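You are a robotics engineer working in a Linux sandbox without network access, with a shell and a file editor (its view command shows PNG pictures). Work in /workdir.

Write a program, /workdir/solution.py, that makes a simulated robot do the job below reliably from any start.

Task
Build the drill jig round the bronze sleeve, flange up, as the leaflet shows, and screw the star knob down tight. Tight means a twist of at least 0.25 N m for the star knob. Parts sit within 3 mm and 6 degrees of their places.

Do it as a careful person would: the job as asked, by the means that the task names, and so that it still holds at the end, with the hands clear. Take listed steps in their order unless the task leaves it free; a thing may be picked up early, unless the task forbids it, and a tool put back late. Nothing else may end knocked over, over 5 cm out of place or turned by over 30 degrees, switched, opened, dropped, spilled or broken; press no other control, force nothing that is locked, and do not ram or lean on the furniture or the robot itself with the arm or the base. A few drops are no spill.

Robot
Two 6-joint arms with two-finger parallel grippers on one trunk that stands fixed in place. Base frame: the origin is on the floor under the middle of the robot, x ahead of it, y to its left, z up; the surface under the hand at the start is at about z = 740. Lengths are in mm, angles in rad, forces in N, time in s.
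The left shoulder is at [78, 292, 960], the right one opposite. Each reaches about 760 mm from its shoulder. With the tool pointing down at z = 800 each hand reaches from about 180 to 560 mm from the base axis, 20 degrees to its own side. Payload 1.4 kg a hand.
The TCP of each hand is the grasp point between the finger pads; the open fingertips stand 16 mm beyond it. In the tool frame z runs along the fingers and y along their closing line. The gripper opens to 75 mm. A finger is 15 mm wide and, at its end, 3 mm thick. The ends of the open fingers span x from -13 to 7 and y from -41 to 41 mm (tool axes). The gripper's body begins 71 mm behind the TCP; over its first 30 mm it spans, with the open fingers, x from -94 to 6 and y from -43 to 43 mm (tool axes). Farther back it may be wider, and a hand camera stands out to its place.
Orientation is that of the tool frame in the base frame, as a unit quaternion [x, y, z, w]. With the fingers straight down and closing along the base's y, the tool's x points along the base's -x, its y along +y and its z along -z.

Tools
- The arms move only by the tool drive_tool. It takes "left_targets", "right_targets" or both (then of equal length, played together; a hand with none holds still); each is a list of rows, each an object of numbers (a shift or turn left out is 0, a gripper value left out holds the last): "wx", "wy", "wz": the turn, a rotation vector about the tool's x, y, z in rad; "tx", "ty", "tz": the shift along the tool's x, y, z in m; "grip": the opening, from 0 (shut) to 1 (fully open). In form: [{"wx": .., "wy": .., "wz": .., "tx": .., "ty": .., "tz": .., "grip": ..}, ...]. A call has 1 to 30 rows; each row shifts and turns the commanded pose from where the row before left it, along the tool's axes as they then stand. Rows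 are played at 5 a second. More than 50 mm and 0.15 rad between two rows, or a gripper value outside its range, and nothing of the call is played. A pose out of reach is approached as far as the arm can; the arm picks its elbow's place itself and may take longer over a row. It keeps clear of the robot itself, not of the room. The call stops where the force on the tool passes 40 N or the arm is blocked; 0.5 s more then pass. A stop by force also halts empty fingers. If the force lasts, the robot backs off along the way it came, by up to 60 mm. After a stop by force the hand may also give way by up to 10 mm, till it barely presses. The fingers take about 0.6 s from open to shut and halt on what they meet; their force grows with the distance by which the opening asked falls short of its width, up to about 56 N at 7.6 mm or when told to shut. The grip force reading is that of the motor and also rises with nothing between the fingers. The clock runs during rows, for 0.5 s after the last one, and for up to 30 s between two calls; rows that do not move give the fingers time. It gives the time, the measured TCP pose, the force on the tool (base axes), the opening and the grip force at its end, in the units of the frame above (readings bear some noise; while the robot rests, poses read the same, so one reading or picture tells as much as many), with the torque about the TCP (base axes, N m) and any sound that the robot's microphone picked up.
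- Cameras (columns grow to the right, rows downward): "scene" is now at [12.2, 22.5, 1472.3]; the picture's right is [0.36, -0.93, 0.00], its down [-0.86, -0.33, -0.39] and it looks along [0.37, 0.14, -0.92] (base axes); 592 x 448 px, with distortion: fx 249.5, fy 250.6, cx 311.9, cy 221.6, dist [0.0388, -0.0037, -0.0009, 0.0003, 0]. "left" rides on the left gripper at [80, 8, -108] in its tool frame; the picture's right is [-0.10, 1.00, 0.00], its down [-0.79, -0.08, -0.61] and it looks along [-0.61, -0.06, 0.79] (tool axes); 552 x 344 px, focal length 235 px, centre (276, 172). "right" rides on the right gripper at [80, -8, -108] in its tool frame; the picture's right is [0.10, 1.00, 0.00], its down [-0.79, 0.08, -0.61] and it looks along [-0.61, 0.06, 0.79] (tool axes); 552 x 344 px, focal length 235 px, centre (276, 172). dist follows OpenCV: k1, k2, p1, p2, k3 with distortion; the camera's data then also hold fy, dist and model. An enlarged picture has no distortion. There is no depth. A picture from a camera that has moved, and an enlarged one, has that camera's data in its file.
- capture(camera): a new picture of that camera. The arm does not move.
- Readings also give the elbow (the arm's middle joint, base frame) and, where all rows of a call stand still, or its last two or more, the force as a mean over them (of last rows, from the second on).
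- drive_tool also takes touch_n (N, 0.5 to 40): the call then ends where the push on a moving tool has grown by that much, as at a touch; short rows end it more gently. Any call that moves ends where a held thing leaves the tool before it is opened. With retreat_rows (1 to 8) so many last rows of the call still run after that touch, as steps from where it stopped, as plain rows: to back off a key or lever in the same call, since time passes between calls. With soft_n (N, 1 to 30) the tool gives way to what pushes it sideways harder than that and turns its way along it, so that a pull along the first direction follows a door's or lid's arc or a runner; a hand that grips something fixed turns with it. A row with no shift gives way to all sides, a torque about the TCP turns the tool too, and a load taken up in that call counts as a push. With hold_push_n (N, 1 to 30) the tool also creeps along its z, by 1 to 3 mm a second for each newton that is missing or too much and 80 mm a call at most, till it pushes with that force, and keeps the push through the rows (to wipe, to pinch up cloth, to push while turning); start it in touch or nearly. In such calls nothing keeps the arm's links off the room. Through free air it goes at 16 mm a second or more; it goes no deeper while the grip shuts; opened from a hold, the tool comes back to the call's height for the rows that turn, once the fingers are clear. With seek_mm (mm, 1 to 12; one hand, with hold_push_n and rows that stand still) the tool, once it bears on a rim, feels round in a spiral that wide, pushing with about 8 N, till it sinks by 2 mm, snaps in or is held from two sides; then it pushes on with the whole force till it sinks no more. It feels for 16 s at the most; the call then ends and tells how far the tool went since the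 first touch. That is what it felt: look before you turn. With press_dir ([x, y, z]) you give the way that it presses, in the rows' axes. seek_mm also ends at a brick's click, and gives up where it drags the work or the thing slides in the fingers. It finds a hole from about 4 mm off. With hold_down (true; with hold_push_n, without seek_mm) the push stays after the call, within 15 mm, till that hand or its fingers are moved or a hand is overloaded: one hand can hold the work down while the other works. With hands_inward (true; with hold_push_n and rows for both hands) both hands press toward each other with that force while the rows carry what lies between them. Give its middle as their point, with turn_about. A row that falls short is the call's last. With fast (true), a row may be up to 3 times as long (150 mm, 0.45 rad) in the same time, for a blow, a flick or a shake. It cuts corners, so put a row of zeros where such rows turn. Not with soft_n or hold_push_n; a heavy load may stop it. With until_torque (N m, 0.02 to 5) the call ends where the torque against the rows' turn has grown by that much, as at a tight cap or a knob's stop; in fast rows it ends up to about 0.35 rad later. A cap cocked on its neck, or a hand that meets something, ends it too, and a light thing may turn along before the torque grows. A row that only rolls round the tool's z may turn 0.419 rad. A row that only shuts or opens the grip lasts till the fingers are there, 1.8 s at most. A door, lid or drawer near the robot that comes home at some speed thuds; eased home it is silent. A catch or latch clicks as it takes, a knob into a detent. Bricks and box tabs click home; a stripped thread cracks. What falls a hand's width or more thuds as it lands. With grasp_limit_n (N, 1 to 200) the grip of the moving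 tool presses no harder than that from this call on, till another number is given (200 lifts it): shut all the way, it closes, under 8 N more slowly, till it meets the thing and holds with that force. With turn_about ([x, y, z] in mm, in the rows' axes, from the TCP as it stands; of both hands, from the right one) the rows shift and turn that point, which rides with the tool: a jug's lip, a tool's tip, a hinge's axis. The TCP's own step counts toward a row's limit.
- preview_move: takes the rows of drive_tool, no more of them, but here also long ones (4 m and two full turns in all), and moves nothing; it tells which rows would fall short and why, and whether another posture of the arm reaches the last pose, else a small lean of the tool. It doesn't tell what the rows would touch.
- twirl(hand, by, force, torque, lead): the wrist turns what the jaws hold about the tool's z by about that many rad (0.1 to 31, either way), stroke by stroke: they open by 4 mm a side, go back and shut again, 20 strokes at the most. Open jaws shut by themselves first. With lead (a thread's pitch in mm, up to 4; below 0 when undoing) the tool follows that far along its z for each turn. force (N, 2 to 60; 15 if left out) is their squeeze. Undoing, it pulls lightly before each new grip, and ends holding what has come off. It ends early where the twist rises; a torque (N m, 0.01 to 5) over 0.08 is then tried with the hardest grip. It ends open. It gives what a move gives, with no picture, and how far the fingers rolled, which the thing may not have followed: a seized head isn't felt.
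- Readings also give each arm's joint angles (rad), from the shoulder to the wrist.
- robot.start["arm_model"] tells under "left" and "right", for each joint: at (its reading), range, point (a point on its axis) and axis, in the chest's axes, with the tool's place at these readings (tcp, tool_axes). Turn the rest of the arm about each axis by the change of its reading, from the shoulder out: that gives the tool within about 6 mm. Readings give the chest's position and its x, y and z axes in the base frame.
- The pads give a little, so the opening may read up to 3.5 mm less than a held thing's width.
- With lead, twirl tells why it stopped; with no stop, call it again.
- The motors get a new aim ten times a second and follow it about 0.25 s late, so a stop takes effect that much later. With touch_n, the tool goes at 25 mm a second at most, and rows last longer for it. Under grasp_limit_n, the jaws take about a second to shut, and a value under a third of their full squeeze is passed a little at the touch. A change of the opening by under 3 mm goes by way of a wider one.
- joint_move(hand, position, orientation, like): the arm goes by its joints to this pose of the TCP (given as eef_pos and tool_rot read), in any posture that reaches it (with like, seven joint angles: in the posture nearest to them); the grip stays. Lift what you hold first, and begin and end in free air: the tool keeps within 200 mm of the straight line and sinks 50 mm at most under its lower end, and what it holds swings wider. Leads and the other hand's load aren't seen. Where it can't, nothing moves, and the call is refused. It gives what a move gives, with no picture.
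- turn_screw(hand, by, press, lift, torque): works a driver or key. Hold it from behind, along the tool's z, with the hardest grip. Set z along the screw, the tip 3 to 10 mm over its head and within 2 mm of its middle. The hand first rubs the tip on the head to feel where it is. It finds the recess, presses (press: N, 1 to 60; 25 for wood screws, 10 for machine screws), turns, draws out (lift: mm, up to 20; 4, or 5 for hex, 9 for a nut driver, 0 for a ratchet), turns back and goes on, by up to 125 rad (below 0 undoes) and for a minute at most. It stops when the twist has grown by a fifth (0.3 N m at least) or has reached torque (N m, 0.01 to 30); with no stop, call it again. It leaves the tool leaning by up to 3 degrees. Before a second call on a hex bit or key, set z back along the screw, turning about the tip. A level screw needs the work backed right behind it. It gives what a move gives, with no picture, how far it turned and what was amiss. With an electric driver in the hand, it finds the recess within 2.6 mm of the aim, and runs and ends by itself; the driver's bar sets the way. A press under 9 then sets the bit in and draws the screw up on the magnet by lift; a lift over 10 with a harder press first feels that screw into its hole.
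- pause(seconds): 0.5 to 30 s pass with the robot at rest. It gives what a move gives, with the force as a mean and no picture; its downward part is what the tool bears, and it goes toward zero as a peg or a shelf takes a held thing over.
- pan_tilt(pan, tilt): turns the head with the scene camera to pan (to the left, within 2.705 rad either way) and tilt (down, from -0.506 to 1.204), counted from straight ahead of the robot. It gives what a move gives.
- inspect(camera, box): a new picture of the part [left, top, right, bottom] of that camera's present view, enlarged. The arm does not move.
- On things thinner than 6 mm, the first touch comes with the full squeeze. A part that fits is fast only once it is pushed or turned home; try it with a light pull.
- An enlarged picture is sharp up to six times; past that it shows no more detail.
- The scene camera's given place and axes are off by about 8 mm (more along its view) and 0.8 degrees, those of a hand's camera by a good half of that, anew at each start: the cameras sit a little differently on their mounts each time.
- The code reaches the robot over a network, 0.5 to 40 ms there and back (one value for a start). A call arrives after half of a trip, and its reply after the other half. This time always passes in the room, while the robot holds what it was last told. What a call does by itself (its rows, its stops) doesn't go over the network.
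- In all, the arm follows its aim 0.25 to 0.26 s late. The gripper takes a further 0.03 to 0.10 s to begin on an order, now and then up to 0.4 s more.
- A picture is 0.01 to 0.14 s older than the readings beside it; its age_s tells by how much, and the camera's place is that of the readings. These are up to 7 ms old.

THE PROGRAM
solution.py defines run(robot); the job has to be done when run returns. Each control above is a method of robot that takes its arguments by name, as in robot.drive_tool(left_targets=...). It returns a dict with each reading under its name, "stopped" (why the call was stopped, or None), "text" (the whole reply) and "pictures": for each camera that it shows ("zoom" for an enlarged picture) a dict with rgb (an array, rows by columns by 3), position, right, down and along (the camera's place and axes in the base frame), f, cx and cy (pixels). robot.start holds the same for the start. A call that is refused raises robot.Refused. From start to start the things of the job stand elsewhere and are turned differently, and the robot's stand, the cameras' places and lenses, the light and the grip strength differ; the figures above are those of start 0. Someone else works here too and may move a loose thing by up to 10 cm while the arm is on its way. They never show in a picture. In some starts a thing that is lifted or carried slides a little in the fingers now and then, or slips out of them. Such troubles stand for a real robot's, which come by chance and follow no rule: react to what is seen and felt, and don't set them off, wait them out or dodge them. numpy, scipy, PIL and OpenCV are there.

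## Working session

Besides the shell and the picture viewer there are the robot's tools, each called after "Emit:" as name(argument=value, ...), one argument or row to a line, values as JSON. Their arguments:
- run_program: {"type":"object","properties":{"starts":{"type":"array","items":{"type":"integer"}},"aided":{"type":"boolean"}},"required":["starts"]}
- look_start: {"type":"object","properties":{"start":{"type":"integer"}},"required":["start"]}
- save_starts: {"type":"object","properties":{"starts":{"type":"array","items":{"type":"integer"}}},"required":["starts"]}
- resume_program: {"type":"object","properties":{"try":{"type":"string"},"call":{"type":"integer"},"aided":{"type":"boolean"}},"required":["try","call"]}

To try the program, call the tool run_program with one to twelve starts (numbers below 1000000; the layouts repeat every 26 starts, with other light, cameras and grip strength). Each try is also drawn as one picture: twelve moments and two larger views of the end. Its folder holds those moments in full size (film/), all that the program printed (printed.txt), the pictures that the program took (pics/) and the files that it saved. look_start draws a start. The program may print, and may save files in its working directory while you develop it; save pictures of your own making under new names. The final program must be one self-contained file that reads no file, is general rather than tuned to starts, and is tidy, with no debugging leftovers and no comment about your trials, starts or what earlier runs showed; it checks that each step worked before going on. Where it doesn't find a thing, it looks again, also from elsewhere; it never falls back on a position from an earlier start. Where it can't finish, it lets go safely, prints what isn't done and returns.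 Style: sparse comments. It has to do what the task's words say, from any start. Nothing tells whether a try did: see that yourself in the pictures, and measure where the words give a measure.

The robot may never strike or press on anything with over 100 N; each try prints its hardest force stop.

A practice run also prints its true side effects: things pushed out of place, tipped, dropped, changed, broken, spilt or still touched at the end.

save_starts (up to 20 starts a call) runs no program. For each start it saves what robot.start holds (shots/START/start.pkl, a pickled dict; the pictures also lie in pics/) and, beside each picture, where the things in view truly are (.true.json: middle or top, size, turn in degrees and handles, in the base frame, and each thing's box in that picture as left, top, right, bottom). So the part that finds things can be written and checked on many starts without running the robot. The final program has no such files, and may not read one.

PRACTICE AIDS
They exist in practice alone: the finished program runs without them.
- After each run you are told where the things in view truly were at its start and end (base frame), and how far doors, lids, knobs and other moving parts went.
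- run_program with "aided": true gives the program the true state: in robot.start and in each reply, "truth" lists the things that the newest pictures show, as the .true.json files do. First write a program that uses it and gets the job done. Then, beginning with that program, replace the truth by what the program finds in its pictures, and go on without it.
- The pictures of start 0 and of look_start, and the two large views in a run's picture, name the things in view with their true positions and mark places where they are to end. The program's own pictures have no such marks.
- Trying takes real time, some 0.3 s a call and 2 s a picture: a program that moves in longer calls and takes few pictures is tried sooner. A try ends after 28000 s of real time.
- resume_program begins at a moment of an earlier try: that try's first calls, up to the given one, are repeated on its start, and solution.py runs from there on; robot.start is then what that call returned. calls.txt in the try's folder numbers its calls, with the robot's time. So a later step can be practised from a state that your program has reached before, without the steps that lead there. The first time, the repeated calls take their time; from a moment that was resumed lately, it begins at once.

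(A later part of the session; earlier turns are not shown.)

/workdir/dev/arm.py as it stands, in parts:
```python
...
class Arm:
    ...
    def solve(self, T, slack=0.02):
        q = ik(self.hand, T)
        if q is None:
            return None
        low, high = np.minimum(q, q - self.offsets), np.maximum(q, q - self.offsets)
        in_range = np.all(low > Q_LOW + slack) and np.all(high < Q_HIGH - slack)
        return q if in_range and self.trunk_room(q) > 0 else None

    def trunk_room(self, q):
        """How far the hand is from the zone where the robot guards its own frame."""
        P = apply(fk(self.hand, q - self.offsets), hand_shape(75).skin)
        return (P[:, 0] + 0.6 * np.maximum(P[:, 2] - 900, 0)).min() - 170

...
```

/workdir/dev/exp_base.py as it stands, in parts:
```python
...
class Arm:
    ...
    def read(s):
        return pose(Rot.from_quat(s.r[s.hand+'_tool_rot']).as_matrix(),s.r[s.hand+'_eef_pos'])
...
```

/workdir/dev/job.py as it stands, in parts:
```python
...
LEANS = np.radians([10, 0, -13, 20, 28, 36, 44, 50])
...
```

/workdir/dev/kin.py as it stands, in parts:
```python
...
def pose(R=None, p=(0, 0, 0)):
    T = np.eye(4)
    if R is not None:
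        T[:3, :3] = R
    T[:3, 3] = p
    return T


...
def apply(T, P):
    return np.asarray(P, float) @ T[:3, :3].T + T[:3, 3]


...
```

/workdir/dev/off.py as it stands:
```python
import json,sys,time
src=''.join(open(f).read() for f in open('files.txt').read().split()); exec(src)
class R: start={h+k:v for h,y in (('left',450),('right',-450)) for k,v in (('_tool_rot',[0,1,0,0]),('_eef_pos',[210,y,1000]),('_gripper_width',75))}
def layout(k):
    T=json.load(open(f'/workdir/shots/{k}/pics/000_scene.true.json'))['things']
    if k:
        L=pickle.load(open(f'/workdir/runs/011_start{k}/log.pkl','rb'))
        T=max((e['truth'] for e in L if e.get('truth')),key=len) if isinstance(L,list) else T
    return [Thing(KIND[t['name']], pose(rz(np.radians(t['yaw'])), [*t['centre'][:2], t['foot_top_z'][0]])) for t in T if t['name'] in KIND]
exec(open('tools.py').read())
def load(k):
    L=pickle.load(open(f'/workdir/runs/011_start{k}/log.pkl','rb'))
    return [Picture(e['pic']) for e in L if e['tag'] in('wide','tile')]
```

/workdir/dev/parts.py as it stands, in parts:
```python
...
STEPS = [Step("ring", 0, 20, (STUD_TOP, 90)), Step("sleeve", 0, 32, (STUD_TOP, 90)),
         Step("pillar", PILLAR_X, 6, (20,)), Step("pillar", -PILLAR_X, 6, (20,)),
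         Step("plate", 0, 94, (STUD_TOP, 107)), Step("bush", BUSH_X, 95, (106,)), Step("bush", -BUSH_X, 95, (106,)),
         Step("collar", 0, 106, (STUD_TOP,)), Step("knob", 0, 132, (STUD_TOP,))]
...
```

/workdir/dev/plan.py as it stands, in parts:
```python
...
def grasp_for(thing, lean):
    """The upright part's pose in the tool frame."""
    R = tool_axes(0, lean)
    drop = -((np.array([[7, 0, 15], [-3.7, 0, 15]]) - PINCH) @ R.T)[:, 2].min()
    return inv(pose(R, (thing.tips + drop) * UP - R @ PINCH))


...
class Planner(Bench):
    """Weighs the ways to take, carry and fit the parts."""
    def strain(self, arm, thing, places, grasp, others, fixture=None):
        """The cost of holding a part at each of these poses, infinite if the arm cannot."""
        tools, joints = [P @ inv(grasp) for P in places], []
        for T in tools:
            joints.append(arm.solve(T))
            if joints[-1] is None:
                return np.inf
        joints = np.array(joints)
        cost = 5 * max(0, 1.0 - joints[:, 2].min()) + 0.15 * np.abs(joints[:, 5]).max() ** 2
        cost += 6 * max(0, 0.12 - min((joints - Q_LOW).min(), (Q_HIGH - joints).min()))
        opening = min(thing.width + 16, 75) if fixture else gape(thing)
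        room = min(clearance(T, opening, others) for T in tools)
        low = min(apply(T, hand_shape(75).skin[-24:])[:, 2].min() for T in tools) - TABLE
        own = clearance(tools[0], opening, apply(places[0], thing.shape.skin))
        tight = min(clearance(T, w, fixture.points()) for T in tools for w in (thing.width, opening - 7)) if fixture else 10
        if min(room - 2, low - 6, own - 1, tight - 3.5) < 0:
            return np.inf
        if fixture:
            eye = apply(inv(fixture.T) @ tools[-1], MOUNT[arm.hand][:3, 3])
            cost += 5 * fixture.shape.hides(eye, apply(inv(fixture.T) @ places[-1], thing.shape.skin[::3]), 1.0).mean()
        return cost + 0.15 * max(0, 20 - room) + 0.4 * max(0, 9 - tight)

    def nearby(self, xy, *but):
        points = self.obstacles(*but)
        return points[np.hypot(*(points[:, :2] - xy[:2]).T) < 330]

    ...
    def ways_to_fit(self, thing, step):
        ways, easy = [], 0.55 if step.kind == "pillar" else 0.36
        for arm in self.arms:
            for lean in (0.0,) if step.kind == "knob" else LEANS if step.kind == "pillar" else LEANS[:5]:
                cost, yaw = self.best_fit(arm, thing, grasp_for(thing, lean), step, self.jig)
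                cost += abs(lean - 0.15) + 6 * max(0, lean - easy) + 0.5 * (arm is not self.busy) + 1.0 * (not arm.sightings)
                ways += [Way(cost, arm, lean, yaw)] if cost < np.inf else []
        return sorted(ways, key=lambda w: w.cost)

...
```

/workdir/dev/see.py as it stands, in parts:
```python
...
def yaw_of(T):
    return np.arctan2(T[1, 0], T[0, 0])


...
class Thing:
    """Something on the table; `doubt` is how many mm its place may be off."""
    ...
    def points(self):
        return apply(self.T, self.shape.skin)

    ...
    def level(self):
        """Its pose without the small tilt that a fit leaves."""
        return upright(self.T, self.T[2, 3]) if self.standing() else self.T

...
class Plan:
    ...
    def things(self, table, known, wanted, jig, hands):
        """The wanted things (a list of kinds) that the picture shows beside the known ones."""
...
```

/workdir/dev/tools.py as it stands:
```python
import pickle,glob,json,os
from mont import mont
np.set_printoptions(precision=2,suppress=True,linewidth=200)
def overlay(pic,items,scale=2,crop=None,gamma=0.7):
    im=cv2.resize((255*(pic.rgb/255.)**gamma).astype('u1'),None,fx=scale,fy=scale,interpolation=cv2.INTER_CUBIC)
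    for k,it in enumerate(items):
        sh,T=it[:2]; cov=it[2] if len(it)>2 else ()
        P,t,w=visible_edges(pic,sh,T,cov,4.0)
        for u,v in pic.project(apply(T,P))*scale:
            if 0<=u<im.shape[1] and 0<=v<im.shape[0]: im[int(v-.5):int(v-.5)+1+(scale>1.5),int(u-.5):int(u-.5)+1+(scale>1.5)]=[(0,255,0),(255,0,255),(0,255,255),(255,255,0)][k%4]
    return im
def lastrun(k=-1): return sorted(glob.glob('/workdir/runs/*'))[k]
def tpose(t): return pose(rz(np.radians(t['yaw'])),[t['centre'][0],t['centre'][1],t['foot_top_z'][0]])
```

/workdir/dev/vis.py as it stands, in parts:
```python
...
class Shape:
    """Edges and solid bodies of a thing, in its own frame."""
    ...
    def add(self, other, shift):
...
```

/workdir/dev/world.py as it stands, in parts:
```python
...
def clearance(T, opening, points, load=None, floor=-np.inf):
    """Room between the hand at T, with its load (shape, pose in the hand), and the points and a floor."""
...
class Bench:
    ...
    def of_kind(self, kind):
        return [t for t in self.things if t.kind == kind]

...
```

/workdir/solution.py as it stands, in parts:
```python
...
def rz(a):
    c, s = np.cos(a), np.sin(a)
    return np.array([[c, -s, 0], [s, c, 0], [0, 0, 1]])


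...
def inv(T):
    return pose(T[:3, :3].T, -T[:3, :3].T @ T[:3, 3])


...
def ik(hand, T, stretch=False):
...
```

```bash
cd /workdir/dev; cat job.py; cat e10.py
```

```text
# Per kind: width between the fingers, height of the fingertips over its foot, turn after which it looks the same.
GRIPS = {"base": (19, 66, 0), "ring": (42, 2.5, 0), "sleeve": (58, 47, 0), "pillar": (21, 62, 0),
         "plate": (50, 2.5, np.pi), "bush": (16, 13, 0), "collar": (24, 11, 0), "knob": (41, 11, np.pi / 3)}
# The leaflet's steps: kind, place on the base (x, height of its foot), heights where it has to find a hole or pin.
STEPS = [("ring", 0, 20, (STUD_TOP, 90)), ("sleeve", 0, 32, (STUD_TOP, 90)),
         ("pillar", PILLAR_X, 6, (20,)), ("pillar", -PILLAR_X, 6, (20,)),
         ("plate", 0, 94, (STUD_TOP, 107)), ("bush", BUSH_X, 95, (106,)), ("bush", -BUSH_X, 95, (106,)),
         ("collar", 0, 106, (STUD_TOP,)), ("knob", 0, 132, (STUD_TOP,))]
WEIGHTS = {"ring": 1.0, "sleeve": 5.1, "pillar": 2.3, "plate": 2.2, "bush": 0.2, "collar": 0.7, "knob": 0.3}
PINCH = np.array([1.0, 0.0, 7.0])
LEANS = np.radians([10, 0, -13, 20, 28, 36, 44, 50])


def grasp_for(kind, lean):
    """The upright part's pose in the tool frame."""
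    R = tool_axes(0, lean)
    drop = -((np.array([[7, 0, 15], [-3.7, 0, 15]]) - PINCH) @ R.T)[:, 2].min()
    return inv(pose(R, (GRIPS[kind][1] + drop) * UP - R @ PINCH))


def turned(T, yaw):
    return pose(rz(yaw), T[:3, 3])


class Job(Bench):
    def __init__(self, robot):
        super().__init__(robot)
        self.jig = self.busy = None

    def use(self, arm):
        if self.busy not in (None, arm):
            self.park(self.busy)
        self.busy = arm
        if not arm.sightings:
            self.tune(arm)

    def tune(self, arm):
        stand = self.calibrate(arm, self.jig)
        if stand is None:
            raise Setback("the base was not seen")
        self.park(arm)
        self.survey()
        stand[:] = self.jig.T, 4.0, 0.015
        arm.calibrate()

    def strain(self, arm, places, grasp, opening, thing, fine=None):
        """The cost of holding a part at each of these poses, infinite if the arm cannot."""
        tools = [P @ inv(grasp) for P in places]
        joints = [arm.solve(T) for T in tools]
        if any(q is None for q in joints):
            return np.inf
        joints = np.array(joints)
        cost = 5 * max(0, 1.0 - joints[:, 2].min()) + 0.3 * np.abs(joints[:, 5]).max() ** 2 / 2
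        cost += 6 * max(0, 0.12 - min((joints - Q_LOW).min(), (Q_HIGH - joints).min()))
        others = self.obstacles(thing, fine)
        room = min(clearance(T, opening, others) for T in tools)
        low = min(apply(T, hand_shape(75).skin[-24:])[:, 2].min() for T in tools) - TABLE
        own = min(clearance(T, opening, apply(P, thing.shape.skin)) for T, P in zip(tools[:1], places))
        tight = min(clearance(T, w, fine.points()) for T in tools for w in (opening - 8, opening - 17)) if fine else 10
        if min(room - 2, low - 6, own - 1, tight - 3.5) < 0:
            return np.inf
        if fine:
            eye = apply(inv(fine.T) @ tools[-1], MOUNT[arm.hand][:3, 3])
            cost += 5 * fine.shape.hides(eye, apply(inv(fine.T) @ places[-1], thing.shape.skin[::3]), 1.0).mean()
        return cost + 0.15 * max(0, 20 - room) + 0.4 * max(0, 9 - tight)

    def yaws(self, kind, T):
        period = GRIPS[kind][2]
        return yaw_of(T) + np.arange(0, 6.28, period) if period else np.radians(np.arange(0, 360, 15))

    def best_pick(self, arm, thing, lean, T=None):
        """Cost and yaw of the best way to take a part that stands at T."""
        T = thing.T if T is None else T
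        grasp, lift = grasp_for(thing.kind, lean), 22 if thing.kind == "pillar" else 8
        return min((self.strain(arm, [turned(T, yaw), shifted(turned(T, yaw), lift * UP)], grasp, self.gape(thing), thing), yaw)
                   for yaw in self.yaws(thing.kind, T))

    def best_fit(self, arm, thing, lean, step):
        kind, x, seat, entries = step
        if kind == "knob" and lean:
            return np.inf, 0
        heights = np.linspace(seat, entries[0] + 10, 2 + int((entries[0] - seat) / 40))
        yaws = self.yaws(kind, self.jig.T) if kind == "plate" else np.radians(np.arange(0, 360, 15))
        return min((self.strain(arm, [pose(rz(yaw), apply(self.jig.T, [x, 0, z])) for z in heights],
                                grasp_for(kind, lean), min(GRIPS[kind][0] + 16, 75), thing, self.jig), yaw) for yaw in yaws)

    def gape(self, thing):
        return min(GRIPS[thing.kind][0] + 22, 75)

    def fit_options(self, thing, step):
        """Cost, arm, lean and yaw of each way to put the part on the jig."""
        out = []
        for arm in self.arms.values():
            for lean in LEANS:
                cost, yaw = self.best_fit(arm, thing, lean, step)
                steep = max(0, lean - (0.55 if thing.kind == "pillar" else 0.36))
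                if cost < np.inf and steep < (0.4 if thing.kind == "pillar" else 0.15):
                    out.append((cost + abs(lean - 0.15) + 6 * steep + 0.5 * (arm is not self.busy), arm, lean, yaw))
        return out

    def direct(self, thing, options, T=None):
        plans = [(cost + self.best_pick(arm, thing, lean, T)[0], arm, lean, yaw) for cost, arm, lean, yaw in options]
        return min(plans, key=lambda p: p[0], default=(np.inf,))

    def locate(self, arm, thing, radius):
        """Find a thing within radius of its supposed place with the hand's camera."""
        pic = arm.zoom(thing.points(), 0.8 * radius + 4)
        covers = self.covers(pic, arm, thing)
        T = upright(thing.T, thing.T[2, 3])
        period = GRIPS.get(thing.kind, (0, 0, np.pi))[2] or np.pi * (thing is self.jig)
        turns = (0,) if radius < 10 or not period else np.arange(-0.5, 0.5, 0.25) * period if period < 2 else (-0.12, 0, 0.12)
        lifts = (0,) if radius < 10 else (-8, 0, 8)
        starts = [U for _, U in scan(pic, thing.shape, [T @ pose(rz(a), z * UP) for a in turns for z in lifts], radius, covers)]
        spread = [radius, radius, min(radius / 2, 5), 0.008, 0.008, 0.2 if period else 1e-4]
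        fit = max((fit_shape(pic, thing.shape, U, spread, covers, 10) for U in starts + [T]), key=lambda f: f.support)
        keep("locate " + thing.kind, pic, thing.shape, fit.T, covers)
        print("  locate", thing.kind, "%.2f" % fit.support, fit.seen, fit.T[:3, 3], fit.T[:3, 3] - T[:3, 3])
        if fit.support < 0.5 or fit.seen < 25:
            raise Setback(f"the {thing.kind} is not where it was")
        thing.T, thing.doubt = fit.T, 3.0

    def regard(self, arm, thing, lean, yaw):
        """Bring the open hand near a thing and find it."""
        tool = turned(thing.T, yaw) @ inv(grasp_for(thing.kind, lean))
        back = 50 + (thing.shape.height - GRIPS[thing.kind][1])
        arm.opening = 75
        self.travel(arm, shifted(tool, -back * unit(tool[:3, 2] - UP * 0.5)))
        self.locate(arm, thing, 12 + 2 * thing.doubt)

    def pick(self, arm, thing, lean):
        """Take hold of a standing part; gives its pose in the hand."""
        self.regard(arm, thing, lean, self.best_pick(arm, thing, lean)[1])
        cost, yaw = self.best_pick(arm, thing, lean)
        if cost == np.inf:
            raise Setback(f"the {thing.kind} is out of reach")
        grasp = grasp_for(thing.kind, lean)
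        if GRIPS[thing.kind][2]:
            yaw -= yaw_of(thing.T)

        def tool():
            return turned(thing.T, yaw + (yaw_of(thing.T) if GRIPS[thing.kind][2] else 0)) @ inv(grasp)

        over = min(thing.shape.height - GRIPS[thing.kind][1], 42) + 10
        near = shifted(tool(), over * UP)
        arm.opening = self.gape(thing)
        self.travel(arm, near)
        arm.settle(near, PINCH, 2.0, 4.0)
        self.locate(arm, thing, 6)
        arm.settle(shifted(tool(), 9 * UP), PINCH, 1.5, 3.0, first=1.4)
        arm.settle(tool(), PINCH, 0.9, 1.5, first=1.2)
        for _ in range(3):
            self.locate(arm, thing, 4)
            print("  at grasp", arm.pose()[:3, 3] - tool()[:3, 3])
            if np.linalg.norm(arm.pose()[:3, 3] - tool()[:3, 3]) < 2.0:
                break
            arm.settle(tool(), PINCH, 0.9, 1.5, first=1.2)
        grasp = inv(arm.pose()) @ tool() @ grasp
        grasp[1, 3] = 0
        arm.grip(GRIPS[thing.kind][0] + 5)
        arm.grip(0, grasp_limit_n=200)
        print("  width", arm.width(), arm.reply[arm.hand + "_finger_force"])
        if abs(arm.width() - GRIPS[thing.kind][0] + 1) > 4:
            arm.grip(75)
            arm.straight(near)
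            raise Setback(f"the fingers missed the {thing.kind}")
        return grasp

    def check_hold(self, arm, thing):
        if arm.width() < GRIPS[thing.kind][0] - 6:
            raise Setback(f"the {thing.kind} slipped out")

    def view_load(self, arm, thing, grasp, covers=()):
        """The held part's pose in the hand, as the camera shows it."""
        self.check_hold(arm, thing)
        pic = arm.zoom(apply(arm.pose() @ grasp, thing.shape.skin), 7)
        covers = [(hand_shape(int(round(arm.width())), False), pic.tool, 0.8), *covers]
        spread = [4, 1, 4, 0.012, 0.1, 0.03 if GRIPS[thing.kind][2] else 1e-4]
        T = pic.tool @ grasp
        fit = fit_shape(pic, thing.shape, T, spread, covers, 14)
        if fit.support < 0.65:
            tilts = [nudge(T, np.array([0, 0, z, 0, a, 0]), apply(inv(grasp), PINCH)) for a in (-0.3, -0.15, 0, 0.15, 0.3) for z in (-8, -4, 0, 4)]
            fit = max([fit] + [fit_shape(pic, thing.shape, U, spread, covers, 10) for _, U in scan(pic, thing.shape, tilts, 9, covers, 4)],
                      key=lambda f: f.support)
        keep("load " + thing.kind, pic, thing.shape, fit.T, covers)
        D = inv(T) @ fit.T
        print("  load %.2f" % fit.support, fit.seen, D[:3, 3], np.degrees(rotvec(D[:3, :3])))
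        return inv(pic.tool) @ fit.T if fit.support > 0.4 else grasp

    def lift(self, arm, thing, grasp):
        start = arm.pose()
        arm.force_at = apply(grasp, UP * thing.shape.height / 2)
        arm.ease(shifted(start, 3 * UP), 1.0, force=WEIGHTS[thing.kind] * UP)
        if thing.kind == "pillar":
            arm.ease(shifted(start, 22 * UP), 1.5)
        clear = fk(arm.hand, arm.nearest(shifted(start, 42 * UP)))
        arm.straight(clear, 8)
        self.check_hold(arm, thing)
        arm.settle(clear, PINCH, 3.0, 4.0, first=1.5)
        print("  trim", arm.trim * 1000, arm.reply[arm.hand + "_contact_force"])
        return self.view_load(arm, thing, grasp)

    def view_jig(self, arm, load=None):
        """Find the jig anew; gives the tool's pose in that picture."""
        jig = self.jig
        pic = arm.zoom(jig.points(), 4 + jig.doubt)
        covers = self.covers(pic, arm, jig, *([load[0]] if load else []))
        if load:
            covers.append((load[0].shape, pic.tool @ load[1], 1.0))
        T = upright(jig.T, jig.T[2, 3])
        if jig.doubt <= 2 and len(visible_edges(pic, jig.shape, T, covers, 4.0)[0]) < 150:
            return pic.tool
        starts = [T] + [U for _, U in scan(pic, jig.shape, [shifted(T, z * UP) for z in (-5, 0, 5)], 8 + 2 * jig.doubt, covers, 2) if jig.doubt > 2]
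        spread = [6, 6, 4, 0.006, 0.006, 0.04] if jig.doubt > 2 else [2, 2, 2, 0.006, 0.006, 0.02]
        fit = max((fit_shape(pic, jig.shape, U, spread, covers, 8) for U in starts), key=lambda f: f.support)
        keep("jig", pic, jig.shape, fit.T, covers)
        print("  jig %.2f" % fit.support, fit.seen, fit.T[:3, 3] - jig.T[:3, 3], np.degrees(fit.T[:2, 2]), "sd", np.sqrt(np.diag(fit.cov))[:3])
        if fit.support < 0.4 or fit.seen < 30:
            raise Setback("the jig is not where it was")
        jig.T, jig.doubt = fit.T, 2.0
        return pic.tool

    def insert(self, arm, thing, grasp, step, yaw):
        """Thread the held part on to its seat; gives its pose in the hand."""
        kind, x, seat, entries = step
        weight, spin = WEIGHTS[kind], yaw - yaw_of(self.jig.T)
        if kind == "plate":
            spin = np.pi * np.round(spin / np.pi)

        def tool(z, dx=0.0, dy=0.0):
            return self.jig.T @ pose(rz(spin), [x, 0, z]) @ pose(p=[dx, dy, 0]) @ inv(grasp)

        def part(T=None):
            return pose(rz(-spin)) @ pose(p=[-x, 0, 0]) @ inv(self.jig.T) @ (arm.pose() if T is None else T) @ grasp

        def look(at_load):
            nonlocal grasp
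            self.check_hold(arm, thing)
            if at_load:
                grasp = self.view_load(arm, thing, grasp, [(self.jig.shape, self.jig.T, 1.0)])
            D = part(self.view_jig(arm, (thing, grasp)))
            print("  part at", D[:3, 3], np.degrees(rotvec(D[:3, :3])))
            return D

        def hover(z, dy, within, at_load):
            for _ in range(3):
                arm.settle(tool(z, 0, dy), grasp[:3, 3], 0.6 * within, first=1.3)
                D, at_load = look(at_load), False
                if np.hypot(D[0, 3], D[1, 3] - dy) < within and np.linalg.norm(rotvec(D[:3, :3])) < 0.017:
                    break

        def entered(entry):
            print("  pushed", part()[:3, 3] - entry * UP, arm.reply[arm.hand + "_contact_force"])
            return part()[2, 3] < entry - 5

        aside = 0
        if kind == "plate":
            aside = min((-1, 1), key=lambda k: abs(np.linalg.norm(tool(0, 0, 40 * k)[:2, 3] - arm.shoulder) - 330))
        self.jig.doubt = max(self.jig.doubt, 4.0)
        self.travel(arm, tool(entries[0] + 20, 0, 42 * aside), thing, (thing.shape, grasp))
        arm.settle(tool(entries[0] + 20, 0, 42 * aside), grasp[:3, 3], 3.0, 4.0)
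        look(True)
        for entry in entries:
            within = 2.0 if entry == STUD_TOP and kind in ("ring", "sleeve") else 1.0
            for attempt in range(4):
                if part()[2, 3] > entry + 25:
                    arm.ease(tool(entry + 10), 4.0, force=weight * UP)
                if aside and entry == STUD_TOP:
                    hover(entry + 9, 30 * aside, 3.0, attempt > 0)
                hover(entry + 4.5, 0, within, attempt > 0 or entry < entries[0])
                arm.settle(tool(entry - 1), grasp[:3, 3], 0.8 * within, 2.5, first=1.2)
                push = (weight - 3 - attempt) * UP
                arm.ease(tool(entry - 6), 0.9, force=push)
                if kind == "knob" or entered(entry):
                    break
                miss = np.clip(look(False)[:2, 3], -3, 3)
                turn = np.linspace(0, 8 * np.pi, 48)
                spiral = (np.minimum(turn / 3.5, 5.0)[:, None] * np.c_[np.cos(turn), np.sin(turn)] - miss) * np.minimum(turn[::-1] / 2, 1)[:, None]
                arm.play(tremble([arm.nearest(tool(entry - 6, *d)) for d in spiral], 1.0, 1.0))
                if entered(entry):
                    break
                arm.ease(tool(entry + 7), force=weight * UP)
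            else:
                raise Setback(f"the {kind} does not go in")
        if kind == "knob":
            look(True)
            return grasp
        arm.ease(tool(seat + 4), 3.0, force=weight * UP)
        for push in (1, 6, 12):
            arm.ease(tool(seat - 2), 1.5, 1.2 + push / 20, force=-push * UP)
            if look(push > 1)[2, 3] < seat + 3:
                return grasp
        raise Setback(f"the {kind} sticks")

    def release(self, arm, thing):
        here = arm.pose()
        arm.play([arm.nearest(here)] * 5, force=np.zeros(3))
        arm.grip(min(GRIPS[thing.kind][0] + 9, 75))
        arm.ease(shifted(here, 20 * UP), 4.0)

    def leave_jig(self, arm):
        here = fk(arm.hand, arm.aim)
        arm.straight(shifted(here, max(self.jig.T[2, 3] + STUD_TOP + 35 - here[2, 3], 20) * UP), 10)
        arm.grip(75)

    def assemble(self, step):
        kind, x, seat, entries = step
        loose = [t for t in self.things if t.kind == kind]
        options = self.fit_options(loose[0], step)
        if not options:
            raise Setback("no arm reaches the jig")
        (cost, *plan), thing = min(((self.direct(t, options), t) for t in loose), key=lambda p: p[0][0])
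        if cost == np.inf:
            raise Setback("needs a ferry")
        arm, lean, yaw = plan
        print(kind, arm.hand, "cost %.1f" % cost, np.degrees([lean, yaw]), "t", arm.reply["clock"])
        if not arm.sightings:
            self.use(arm)
            return self.assemble(step)
        self.use(arm)
        grasp = self.lift(arm, thing, self.pick(arm, thing, lean))
        grasp = self.insert(arm, thing, grasp, step, yaw)
        if kind == "knob":
            return self.screw(arm, thing, grasp)
        self.release(arm, thing)
        self.leave_jig(arm)
        self.things.remove(thing)
        self.fitted.append(step)
        self.jig.shape = Shape(120).add(self.jig.shape, (0, 0, 0)).add(thing.shape, (x, 0, seat))
        self.view_jig(arm)
def survey(self):
    new=true_things(self.robot); old=self.jig
    self.things=[t for t in new if t.kind=='base' or np.hypot(*(t.T[:2,3]-[u for u in new if u.kind=='base'][0].T[:2,3]))>62]
    self.jig=[t for t in self.things if t.kind=='base'][0]
    if old: self.jig.shape=old.shape
Job.survey=survey
def screw(self,arm,thing,grasp):
    for by in (1.0,3.0,6.3,12.6,31.0):
        q0=arm.read_joints(); p0=arm.read_pose()[:3,3]
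        r=arm.reply=self.robot.twirl(hand=arm.hand,by=by,force=25,torque=0.5,lead=1.5); print(by, r['text'].split('clock')[0][:600], r['clock'], arm.width(), r[arm.hand+'_contact_force'], r[arm.hand+'_torque'])
        arm.resync(); arm.opening=arm.width()
        print('   q',q0,arm.read_joints(),arm.read_pose()[:3,3]-p0)
        pic=arm.zoom(apply(self.jig.T,[[0,0,150]]),45); keep('twirl',pic)
        print('   truth',[(t['centre'],t['yaw'],t['tilt']) for t in self.robot.capture(camera=arm.hand)['truth'] if t['name'] in('star knob','jig base')])
Job.screw=screw
def run(robot):
    j=Job(robot); j.fitted=[]
    for a in j.arms.values(): j.park(a)
    robot.pan_tilt(pan=0.1,tilt=1.0); j.survey()
    try:
        for step in STEPS[-1:]:
            for k in range(3):
                try: j.assemble(step); break
                except Setback as e:
                    print('SETBACK',e)
                    if j.busy is None or j.busy.width()<70 or k==2: raise
                    j.park(j.busy); j.survey()
    except Setback: pass
    finally: flush()
```

```bash
cd /workdir/dev; cat > plan2.py <<'EOF'
exec(open('off.py').read())
k=int(sys.argv[1]); nfit=int(sys.argv[2])
j=Planner(R); j.slid=False; j.table,th=pickle.load(open(f'lay{k}.pkl','rb')); j.things=[Thing(*a) for a in th]; j.jig=j.of_kind('base')[0]
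if len(sys.argv)>3: j.jig.T[:2,3]=[float(sys.argv[3]),float(sys.argv[4])]
for a in j.arms: a.sightings=[1]
for step in STEPS[:nfit]:
    t=j.of_kind(step.kind)[0]
    j.things.remove(t); j.fitted.append(step); j.jig.shape=Shape(120).add(j.jig.shape,(0,0,0)).add(t.shape,(step.x,0,step.seat))
step=STEPS[nfit]; thing=j.of_kind(step.kind)[0]; fixture=j.jig
print(j.jig.T[:3,3], np.degrees(yaw_of(j.jig.T)))
heights = np.linspace(step.seat, step.entries[0] + 10, 2 + int((step.entries[0] - step.seat) / 40))
others=j.nearby(fixture.T[:3,3],thing,fixture)
for arm in j.arms:
  for lean in LEANS[:5]:
    grasp=grasp_for(thing,lean); out=[]
    for yaw in np.arange(0, 6.28, np.pi if step.kind == "plate" else np.pi / 12):
        places=[fixture.level() @ pose(rz(yaw), [step.x, 0, z]) for z in heights]
        tools=[P@inv(grasp) for P in places]
        q=[arm.solve(T) for T in tools]
        if any(x is None for x in q):
            if step.kind=='plate': out.append('%d noik %s'%(np.degrees(yaw),[ (None if ik(arm.hand,T) is None else (ik(arm.hand,T).round(2), round(arm.trunk_room(ik(arm.hand,T))))) for T in tools[:1]]))
            continue
        opening=min(thing.width+16,75)
        room = min(clearance(T, opening, others) for T in tools)
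        own = clearance(tools[0], opening, apply(places[0], thing.shape.skin))
        tight=[min(clearance(T, w, fixture.points()) for T in tools) for w in (thing.width, opening - 7)]
        out.append('%d: r%.0f o%.1f t%.1f/%.1f'%(round(np.degrees(yaw)),min(room,99),own,*tight))
    print(arm.hand,round(np.degrees(lean)),'; '.join(out))
EOF
python3 plan2.py 1 4; python3 plan2.py 1 5
```

```text
[327.19 124.46 741.  ] 1.013061781611421
left 10 0: r76 o8.0 t3.4/3.4; 180 noik [(array([-0.61,  0.28,  2.  ,  1.  ,  0.1 ,  2.52]), 91)]
left 0 0: r76 o8.0 t3.3/3.3; 180 noik [(array([-0.67,  0.17,  2.16,  0.8 ,  0.  ,  2.45]), 69)]
left -13 0: r75 o8.0 t3.4/3.4; 180 noik [(array([-0.77,  0.07,  2.36,  0.55, -0.16,  2.37]), 47)]
left 20 0: r76 o8.0 t2.9/2.9; 180 noik [(array([-0.55,  0.41,  1.83,  1.2 ,  0.19,  2.6 ]), 114)]
left 28 0: r76 o8.0 t3.4/3.4; 180 noik [(array([-0.52,  0.53,  1.68,  1.36,  0.24,  2.66]), 133)]
right 10 0 noik [(array([0.99, 1.06, 0.72, 1.27, 0.14, 0.96]), 65)]; 180 noik [(array([ 1.03,  1.05,  0.74,  1.45, -0.15, -2.13]), 91)]
right 0 0 noik [None]; 180 noik [(array([ 1.09,  0.91,  1.02,  1.21, -0.  , -2.07]), 69)]
right -13 0 noik [None]; 180: r76 o8.0 t3.2/3.2
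right 20 0: r76 o8.0 t2.9/2.9; 180 noik [None]
right 28 0: r76 o8.0 t3.4/3.4; 180 noik [None]
[327.19 124.46 741.  ] 1.013061781611421
left 10 0: r94 o7.9 t2.6/3.0; 15: r88 o7.9 t2.6/3.0; 30: r75 o7.9 t1.0/1.1; 45: r81 o7.9 t-2.3/-1.9; 60: r97 o7.9 t-4.2/-4.1; 75: r99 o7.9 t-3.5/-4.5; 210: r92 o7.9 t-3.6/-3.3; 225: r99 o7.9 t-4.4/-4.8; 240: r99 o7.9 t-4.5/-4.7; 255: r99 o7.9 t-3.0/-4.9; 270: r99 o7.9 t-2.9/-4.2; 285: r99 o7.9 t-3.9/-4.1; 300: r99 o7.9 t-3.4/-4.8; 315: r95 o7.9 t-1.4/-1.0; 330: r91 o7.9 t1.6/2.2; 345: r93 o7.9 t2.9/2.8
left 0 0: r94 o7.9 t2.7/2.7; 15: r89 o7.9 t2.7/2.8; 30: r84 o7.9 t2.8/2.7; 45: r84 o7.9 t2.8/2.7; 60: r84 o7.9 t-1.0/-1.3; 75: r93 o7.9 t-2.8/-4.5; 90: r95 o7.9 t-3.4/-4.4; 210: r89 o7.9 t-5.4/-3.3; 225: r99 o7.9 t-4.8/-4.9; 240: r99 o7.9 t-5.2/-4.7; 255: r99 o7.9 t-3.8/-4.9; 270: r99 o7.9 t-3.4/-4.4; 285: r99 o7.9 t-2.5/-4.1; 300: r99 o7.9 t-0.2/-0.2; 315: r99 o7.9 t2.7/2.7; 330: r86 o7.9 t2.7/2.7; 345: r92 o7.9 t2.7/2.8
left -13 0: r94 o7.9 t2.9/3.0; 15: r90 o7.9 t2.7/3.2; 30: r94 o7.9 t3.3/3.3; 45: r99 o7.9 t2.8/1.9; 60: r99 o7.9 t2.6/0.0; 75: r99 o7.9 t1.0/-1.2; 90: r99 o7.9 t-2.2/-4.2; 210: r96 o7.9 t-5.4/-3.3; 225: r99 o7.9 t-4.9/-5.8; 240: r99 o7.9 t-5.2/-4.7; 255: r99 o7.9 t-3.6/-4.9; 270: r99 o7.9 t-1.7/-3.5; 285: r99 o7.9 t1.5/-1.3; 300: r99 o7.9 t2.0/-0.2; 315: r99 o7.9 t2.8/2.6; 330: r90 o7.9 t3.2/3.4; 345: r91 o7.9 t2.7/3.2
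left 20 0: r93 o7.9 t2.6/2.4; 15: r87 o7.9 t-0.2/2.3; 30: r78 o7.9 t-3.4/-1.7; 45: r94 o7.9 t-4.6/-4.8; 60: r99 o7.9 t-5.2/-3.7; 75: r99 o7.9 t-3.2/-4.9; 225: r99 o7.9 t-2.5/-2.5; 240: r99 o7.9 t-2.9/-3.7; 255: r99 o7.9 t-2.1/-4.5; 270: r99 o7.9 t-2.2/-4.1; 285: r99 o7.9 t-3.7/-4.5; 300: r99 o7.9 t-5.2/-4.4; 315: r99 o7.9 t-5.4/-4.2; 330: r94 o7.9 t-2.6/-0.6; 345: r93 o7.9 t0.1/2.7
left 28 0: r92 o7.9 t2.6/3.1; 15: r85 o7.9 t-2.2/1.5; 30: r83 o7.9 t-5.2/-3.3; 45: r99 o7.9 t-4.3/-4.8; 60: r99 o7.9 t-5.2/-4.7; 75: r99 o7.9 t-2.8/-4.9; 225: r99 o7.9 t-2.0/-1.8; 240: r99 o7.9 t-0.9/-2.3; 255: r99 o7.9 t-1.2/-3.5; 270: r99 o7.9 t-1.5/-4.1; 285: r99 o7.9 t-3.3/-4.5; 300: r99 o7.9 t-5.6/-4.7; 315: r99 o7.9 t-5.4/-5.3; 330: r94 o7.9 t-5.1/-2.1; 345: r93 o7.9 t-1.7/2.8
right 10 
right 0 165: r92 o7.9 t-1.8/2.6; 300: r99 o7.9 t-0.2/-0.2
right -13 165: r93 o7.9 t-1.7/2.6; 300: r99 o7.9 t2.0/-0.2; 315: r99 o7.9 t2.8/2.6
right 20 0: r93 o7.9 t2.6/2.4; 15: r87 o7.9 t-0.2/2.3; 30: r78 o7.9 t-3.4/-1.7; 45: r94 o7.9 t-4.6/-4.8; 60: r99 o7.9 t-5.2/-3.7; 75: r99 o7.9 t-3.2/-4.9; 90: r99 o7.9 t-2.1/-4.1; 105: r99 o7.9 t-2.2/-4.1; 120: r99 o7.9 t-2.9/-3.2; 345: r93 o7.9 t0.1/2.7
right 28 0: r92 o7.9 t2.6/3.1; 15: r85 o7.9 t-2.2/1.5; 30: r83 o7.9 t-5.2/-3.3; 45: r99 o7.9 t-4.3/-4.8; 60: r99 o7.9 t-5.2/-4.7; 75: r99 o7.9 t-2.8/-4.9; 90: r99 o7.9 t-1.3/-4.1; 105: r99 o7.9 t-1.2/-2.9; 120: r99 o7.9 t-1.5/-2.9; 135: r94 o7.9 t-1.5/-1.7; 345: r93 o7.9 t-1.7/2.8
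```

```bash
cd /workdir/dev; nproc; python3 - <<'EOF'
s=open('plan.py').read()
s=s.replace('''        tight = min(clearance(T, w, fixture.points()) for T in tools for w in (thing.width, opening - 7)) if fixture else 10
        if min(room - 2, low - 6, own - 1, tight - 3.5) < 0:
            return np.inf
        if fixture:
''','''        if min(room - 2, low - 6, own - 1) < 0:
            return np.inf
        if fixture:
            points = fixture.points()
            high = points[points[:, 2] > places[0][2, 3] + thing.tips - 1]
            tight = min(clearance(T, w, high) for T in tools for w in (thing.width, opening - 7))
            if tight < 3.5 or clearance(tools[0], thing.width, points) < 1.5:
                return np.inf
            cost += 0.4 * max(0, 9 - tight)
''')
s=s.replace("return cost + 0.15 * max(0, 20 - room) + 0.4 * max(0, 9 - tight)","return cost + 0.15 * max(0, 20 - room)")
s=s.replace('LEANS if step.kind == "pillar" else LEANS[:5]','LEANS if step.kind in ("pillar", "bush") else LEANS[:5]')
open('plan.py','w').write(s)
EOF
(python3 plan1.py 1 2 3 4 5 6 > o1.txt &  python3 plan1.py 7 8 9 10 11 12 > o2.txt; wait); cat o1.txt o2.txt; cat e9.py exp_base.py | head -80
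```

```text
2
1 ring l-13 c1.9 (1s); sleeve l10 c0.0 (1s); pillar r28 c2.7 (2s); pillar r10 c1.0 (1s); plate l20 c1.0 (0s); bush l-13 c1.0 (1s); bush r-13 c1.9 (1s); collar l10 c1.6 (1s); knob l0 c1.8 (0s)
2 ring l28 c5.8 ->[370. -50.] (3s); ring r-13 c1.8 (1s); sleeve r28 c2.7 (1s); pillar r0 c0.3 (1s); pillar r0 c0.4 (1s); plate l0 c3.9 ->[370. 125.] (4s); plate r20 c0.9 (0s); bush r-13 c1.7 (1s); bush r-13 c3.3 (0s); collar r28 c2.8 (0s); knob r0 c0.3 (0s)
3 SLIDE [447. 113.] by [-87.   7.] left 10 c0.0 blockers [] (3s); ring l-13 c1.8 (1s); sleeve l10 c0.0 (1s); pillar l28 c1.5 (1s); pillar r-13 c1.7 (1s); plate l10 c0.8 (0s); bush l0 c0.7 (1s); bush l36 c3.5 (1s); collar l10 c0.9 (1s); knob l0 c0.2 (0s)
4 SLIDE [572.   4.] by [-212.  116.] left 36 c0.5 blockers ['plate'] (3s); clear plate l10->[470. 375.]; ring l-13 c2.2 (1s); sleeve l10 c0.0 (1s); pillar r28 c2.2 (1s); pillar r36 c2.7 (1s); plate l10 c0.5 (0s); bush r-13 c1.4 (2s); bush r10 c4.9 ->[370. -25.] (5s); bush l0 c1.4 (1s); collar r28 c3.1 (1s); knob r10 c4.0 ->[370. -25.] (2s); knob l0 c0.7 (0s)
5 SLIDE [647. 199.] by [-227.  101.] left 36 c0.5 blockers ['sleeve'] (2s); clear sleeve l20->[495. 450.]; ring l-13 c4.5 (1s); sleeve l10 c0.0 (1s); pillar l36 c1.1 (1s); pillar l28 c1.6 (1s); plate l10 c0.2 (0s); bush l0 c1.2 (1s); bush l0 c0.6 (1s); collar l10 c1.8 (1s); knob l0 c0.7 (0s)
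6 SLIDE [545. 237.] by [-125.   23.] left 20 c0.2 blockers ['knob'] (2s); clear knob l10->[370. 475.]; ring l-13 c2.1 (1s); sleeve l10 c0.0 (1s); pillar l36 c2.7 (1s); pillar r44 c2.4 (1s); plate l10 c1.0 (0s); bush l-13 c1.1 (1s); bush l0 c0.9 (1s); collar l-13 c1.5 (1s); knob l0 c0.2 (0s)
7 SLIDE [455.  90.] by [-75.  10.] left 10 c0.0 blockers [] (4s); ring r-13 c3.7 (1s); sleeve l10 c0.5 (1s); pillar l50 c4.1 (1s); pillar r20 c0.7 (2s); plate l10 c0.9 (0s); bush l36 c3.8 (1s); bush r36 c3.2 (1s); collar r28 c2.5 (1s); knob r10 c4.4 ->[395. -75.] (2s); knob l0 c1.2 (0s)
8 ring l-13 c1.8 (1s); sleeve l10 c0.0 (1s); pillar l36 c1.4 (1s); pillar r28 c0.8 (1s); plate l28 c2.5 (0s); bush l-13 c0.9 (1s); bush l-13 c1.8 (1s); collar l28 c3.6 (0s); knob r44 c4.8 ->[370. -25.] (1s); knob l0 c0.8 (0s)
9 ring l-13 c1.8 (1s); sleeve l20 c0.2 (1s); pillar l36 c1.5 (2s); pillar r20 c0.9 (2s); plate l10 c0.5 (0s); bush r-13 c1.7 (1s); bush r44 c4.7 (1s); collar r-13 c2.8 (1s); knob r10 c4.3 ->[345. -75.] (2s); knob l0 c0.9 (0s)
10 SLIDE [473. 260.] by [-73. -40.] left 10 c0.0 blockers [] (2s); ring l-13 c2.1 (1s); sleeve l10 c0.0 (1s); pillar l28 c0.3 (1s); pillar l36 c3.3 (1s); plate l10 c0.1 (0s); bush l36 c2.4 (1s); bush r10 c4.6 ->[295.   0.] (3s); bush l-13 c1.6 (1s); collar l10 c1.1 (1s); knob r28 c4.0 ->[295.   0.] (1s); knob l0 c0.7 (0s)
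11 SLIDE [465. 183.] by [-85. -23.] left 10 c0.0 blockers [] (3s); ring l-13 c1.9 (1s); sleeve l10 c0.0 (1s); pillar l36 c1.1 (1s); pillar l36 c2.5 (1s); plate l50 c6.7 ->[470. 475.] (3s); plate l10 c0.0 (0s); bush l28 c2.8 (1s); bush l-13 c3.7 (1s); collar l10 c0.8 (1s); knob l0 c0.6 (0s)
12 ring l-13 c2.5 (1s); sleeve l10 c0.0 (1s); pillar l36 c1.4 (1s); pillar r20 c0.7 (2s); plate l20 c1.2 (0s); bush l0 c1.2 (2s); bush l0 c0.5 (1s); collar l28 c2.5 (1s); knob r44 c4.8 ->[395. -50.] (2s); knob l0 c1.0 (0s)
def survey(self):
    new=true_things(self.robot); old=self.jig
    self.things=[t for t in new if t.kind=='base' or np.hypot(*(t.T[:2,3]-[u for u in new if u.kind=='base'][0].T[:2,3]))>62]
    self.jig=[t for t in self.things if t.kind=='base'][0]
    if old: self.jig.shape=old.shape
Job.survey=survey
def screw(self,arm,thing,grasp):
    for k in range(3):
        r=arm.reply=self.robot.twirl(hand=arm.hand,by=31.0,force=25,torque=0.5,lead=1.5); print(r['text'].replace('\n',' | ')[:1500])
        arm.resync(); arm.opening=75
        pic=arm.zoom(apply(self.jig.T,[[0,0,150]]),45); keep('twirl',pic)
Job.screw=screw
def run(robot):
    j=restore(robot)
    if j is None:
        j=Job(robot); j.fitted=[]
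        for a in j.arms.values(): j.park(a)
        robot.pan_tilt(pan=0.1,tilt=1.0); j.survey()
    try:
        for step in STEPS[len(j.fitted):]:
            checkpoint(j,step)
            for k in range(3):
                try: j.assemble(step); break
                except Setback as e:
                    print('SETBACK',e)
                    if j.busy is None or j.busy.width()<70 or k==2: raise
                    j.park(j.busy); j.survey()
    except Setback: pass
    finally: flush()
import pickle
np.set_printoptions(precision=2,suppress=True,linewidth=200)
LOG=[]
class Arm:
    def __init__(s,robot,hand):
        s.robot,s.hand=robot,hand; s.r=robot.start; s.cmd=s.read()
    def read(s):
        return pose(Rot.from_quat(s.r[s.hand+'_tool_rot']).as_matrix(),s.r[s.hand+'_eef_pos'])
    def rows(s,Ts,grip=None,**kw):
        rows=[]
        for T in Ts:
            D=inv(s.cmd)@T; w=rotvec(D[:3,:3]); t=D[:3,3]/1000
            row=dict(zip(('wx','wy','wz','tx','ty','tz'),map(float,[*w,*t])))
            if grip is not None: row['grip']=grip
            rows.append(row); s.cmd=T
        for i in range(0,len(rows),30):
            s.r=s.robot.drive_tool(**{s.hand+'_targets':rows[i:i+30]},**kw)
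            if s.r['stopped']: print('STOP',s.r['stopped'])
        return s.r
    def line(s,T,step=30,turn=0.12,grip=None,**kw):
        A=s.cmd; w=rotvec(A[:3,:3].T@T[:3,:3]); d=T[:3,3]-A[:3,3]
        n=int(max(1,np.ceil(np.linalg.norm(d)/step),np.ceil(np.linalg.norm(w)/turn)))
        return s.rows([pose(A[:3,:3]@rot(w*k/n),A[:3,3]+d*k/n) for k in range(1,n+1)],grip,**kw)
    def snap(s,tag,box=None,cam=None):
        cam=cam or s.hand
        r=s.robot.capture(camera=cam) if box is None else s.robot.inspect(camera=cam,box=[float(b) for b in box])
        p=list(r['pictures'].values())[0]
        LOG.append(dict(tag=tag,cam=cam,pic=dict(p),read={k:v for k,v in s.r.items() if k not in('pictures','text')},cmd=s.cmd,truth=r.get('truth')))
        return p
def proj(p,P):
    d=np.asarray(P)-p['position']; z=d@p['along']
    return np.array([p['cx']+p['f']*(d@p['right'])/z,p['cy']+p['f']*(d@p['down'])/z]),z
def zoom_at(arm,tag,p,P,half):
    (u,v),z=proj(p,P); h=half*p['f']/z; w=h*552/344
    u=np.clip(u,w,552-w); v=np.clip(v,h,344-h)
    return arm.snap(tag,[u-w,v-h,u+w,v+h])
def things(robot):
    T={}
    for t in robot.start['truth'] if isinstance(robot.start['truth'],list) else robot.start['truth']['things']:
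        T.setdefault(t['name'],[]).append(t)
    return T
def save(): pickle.dump(LOG,open('log.pkl','wb'))
```

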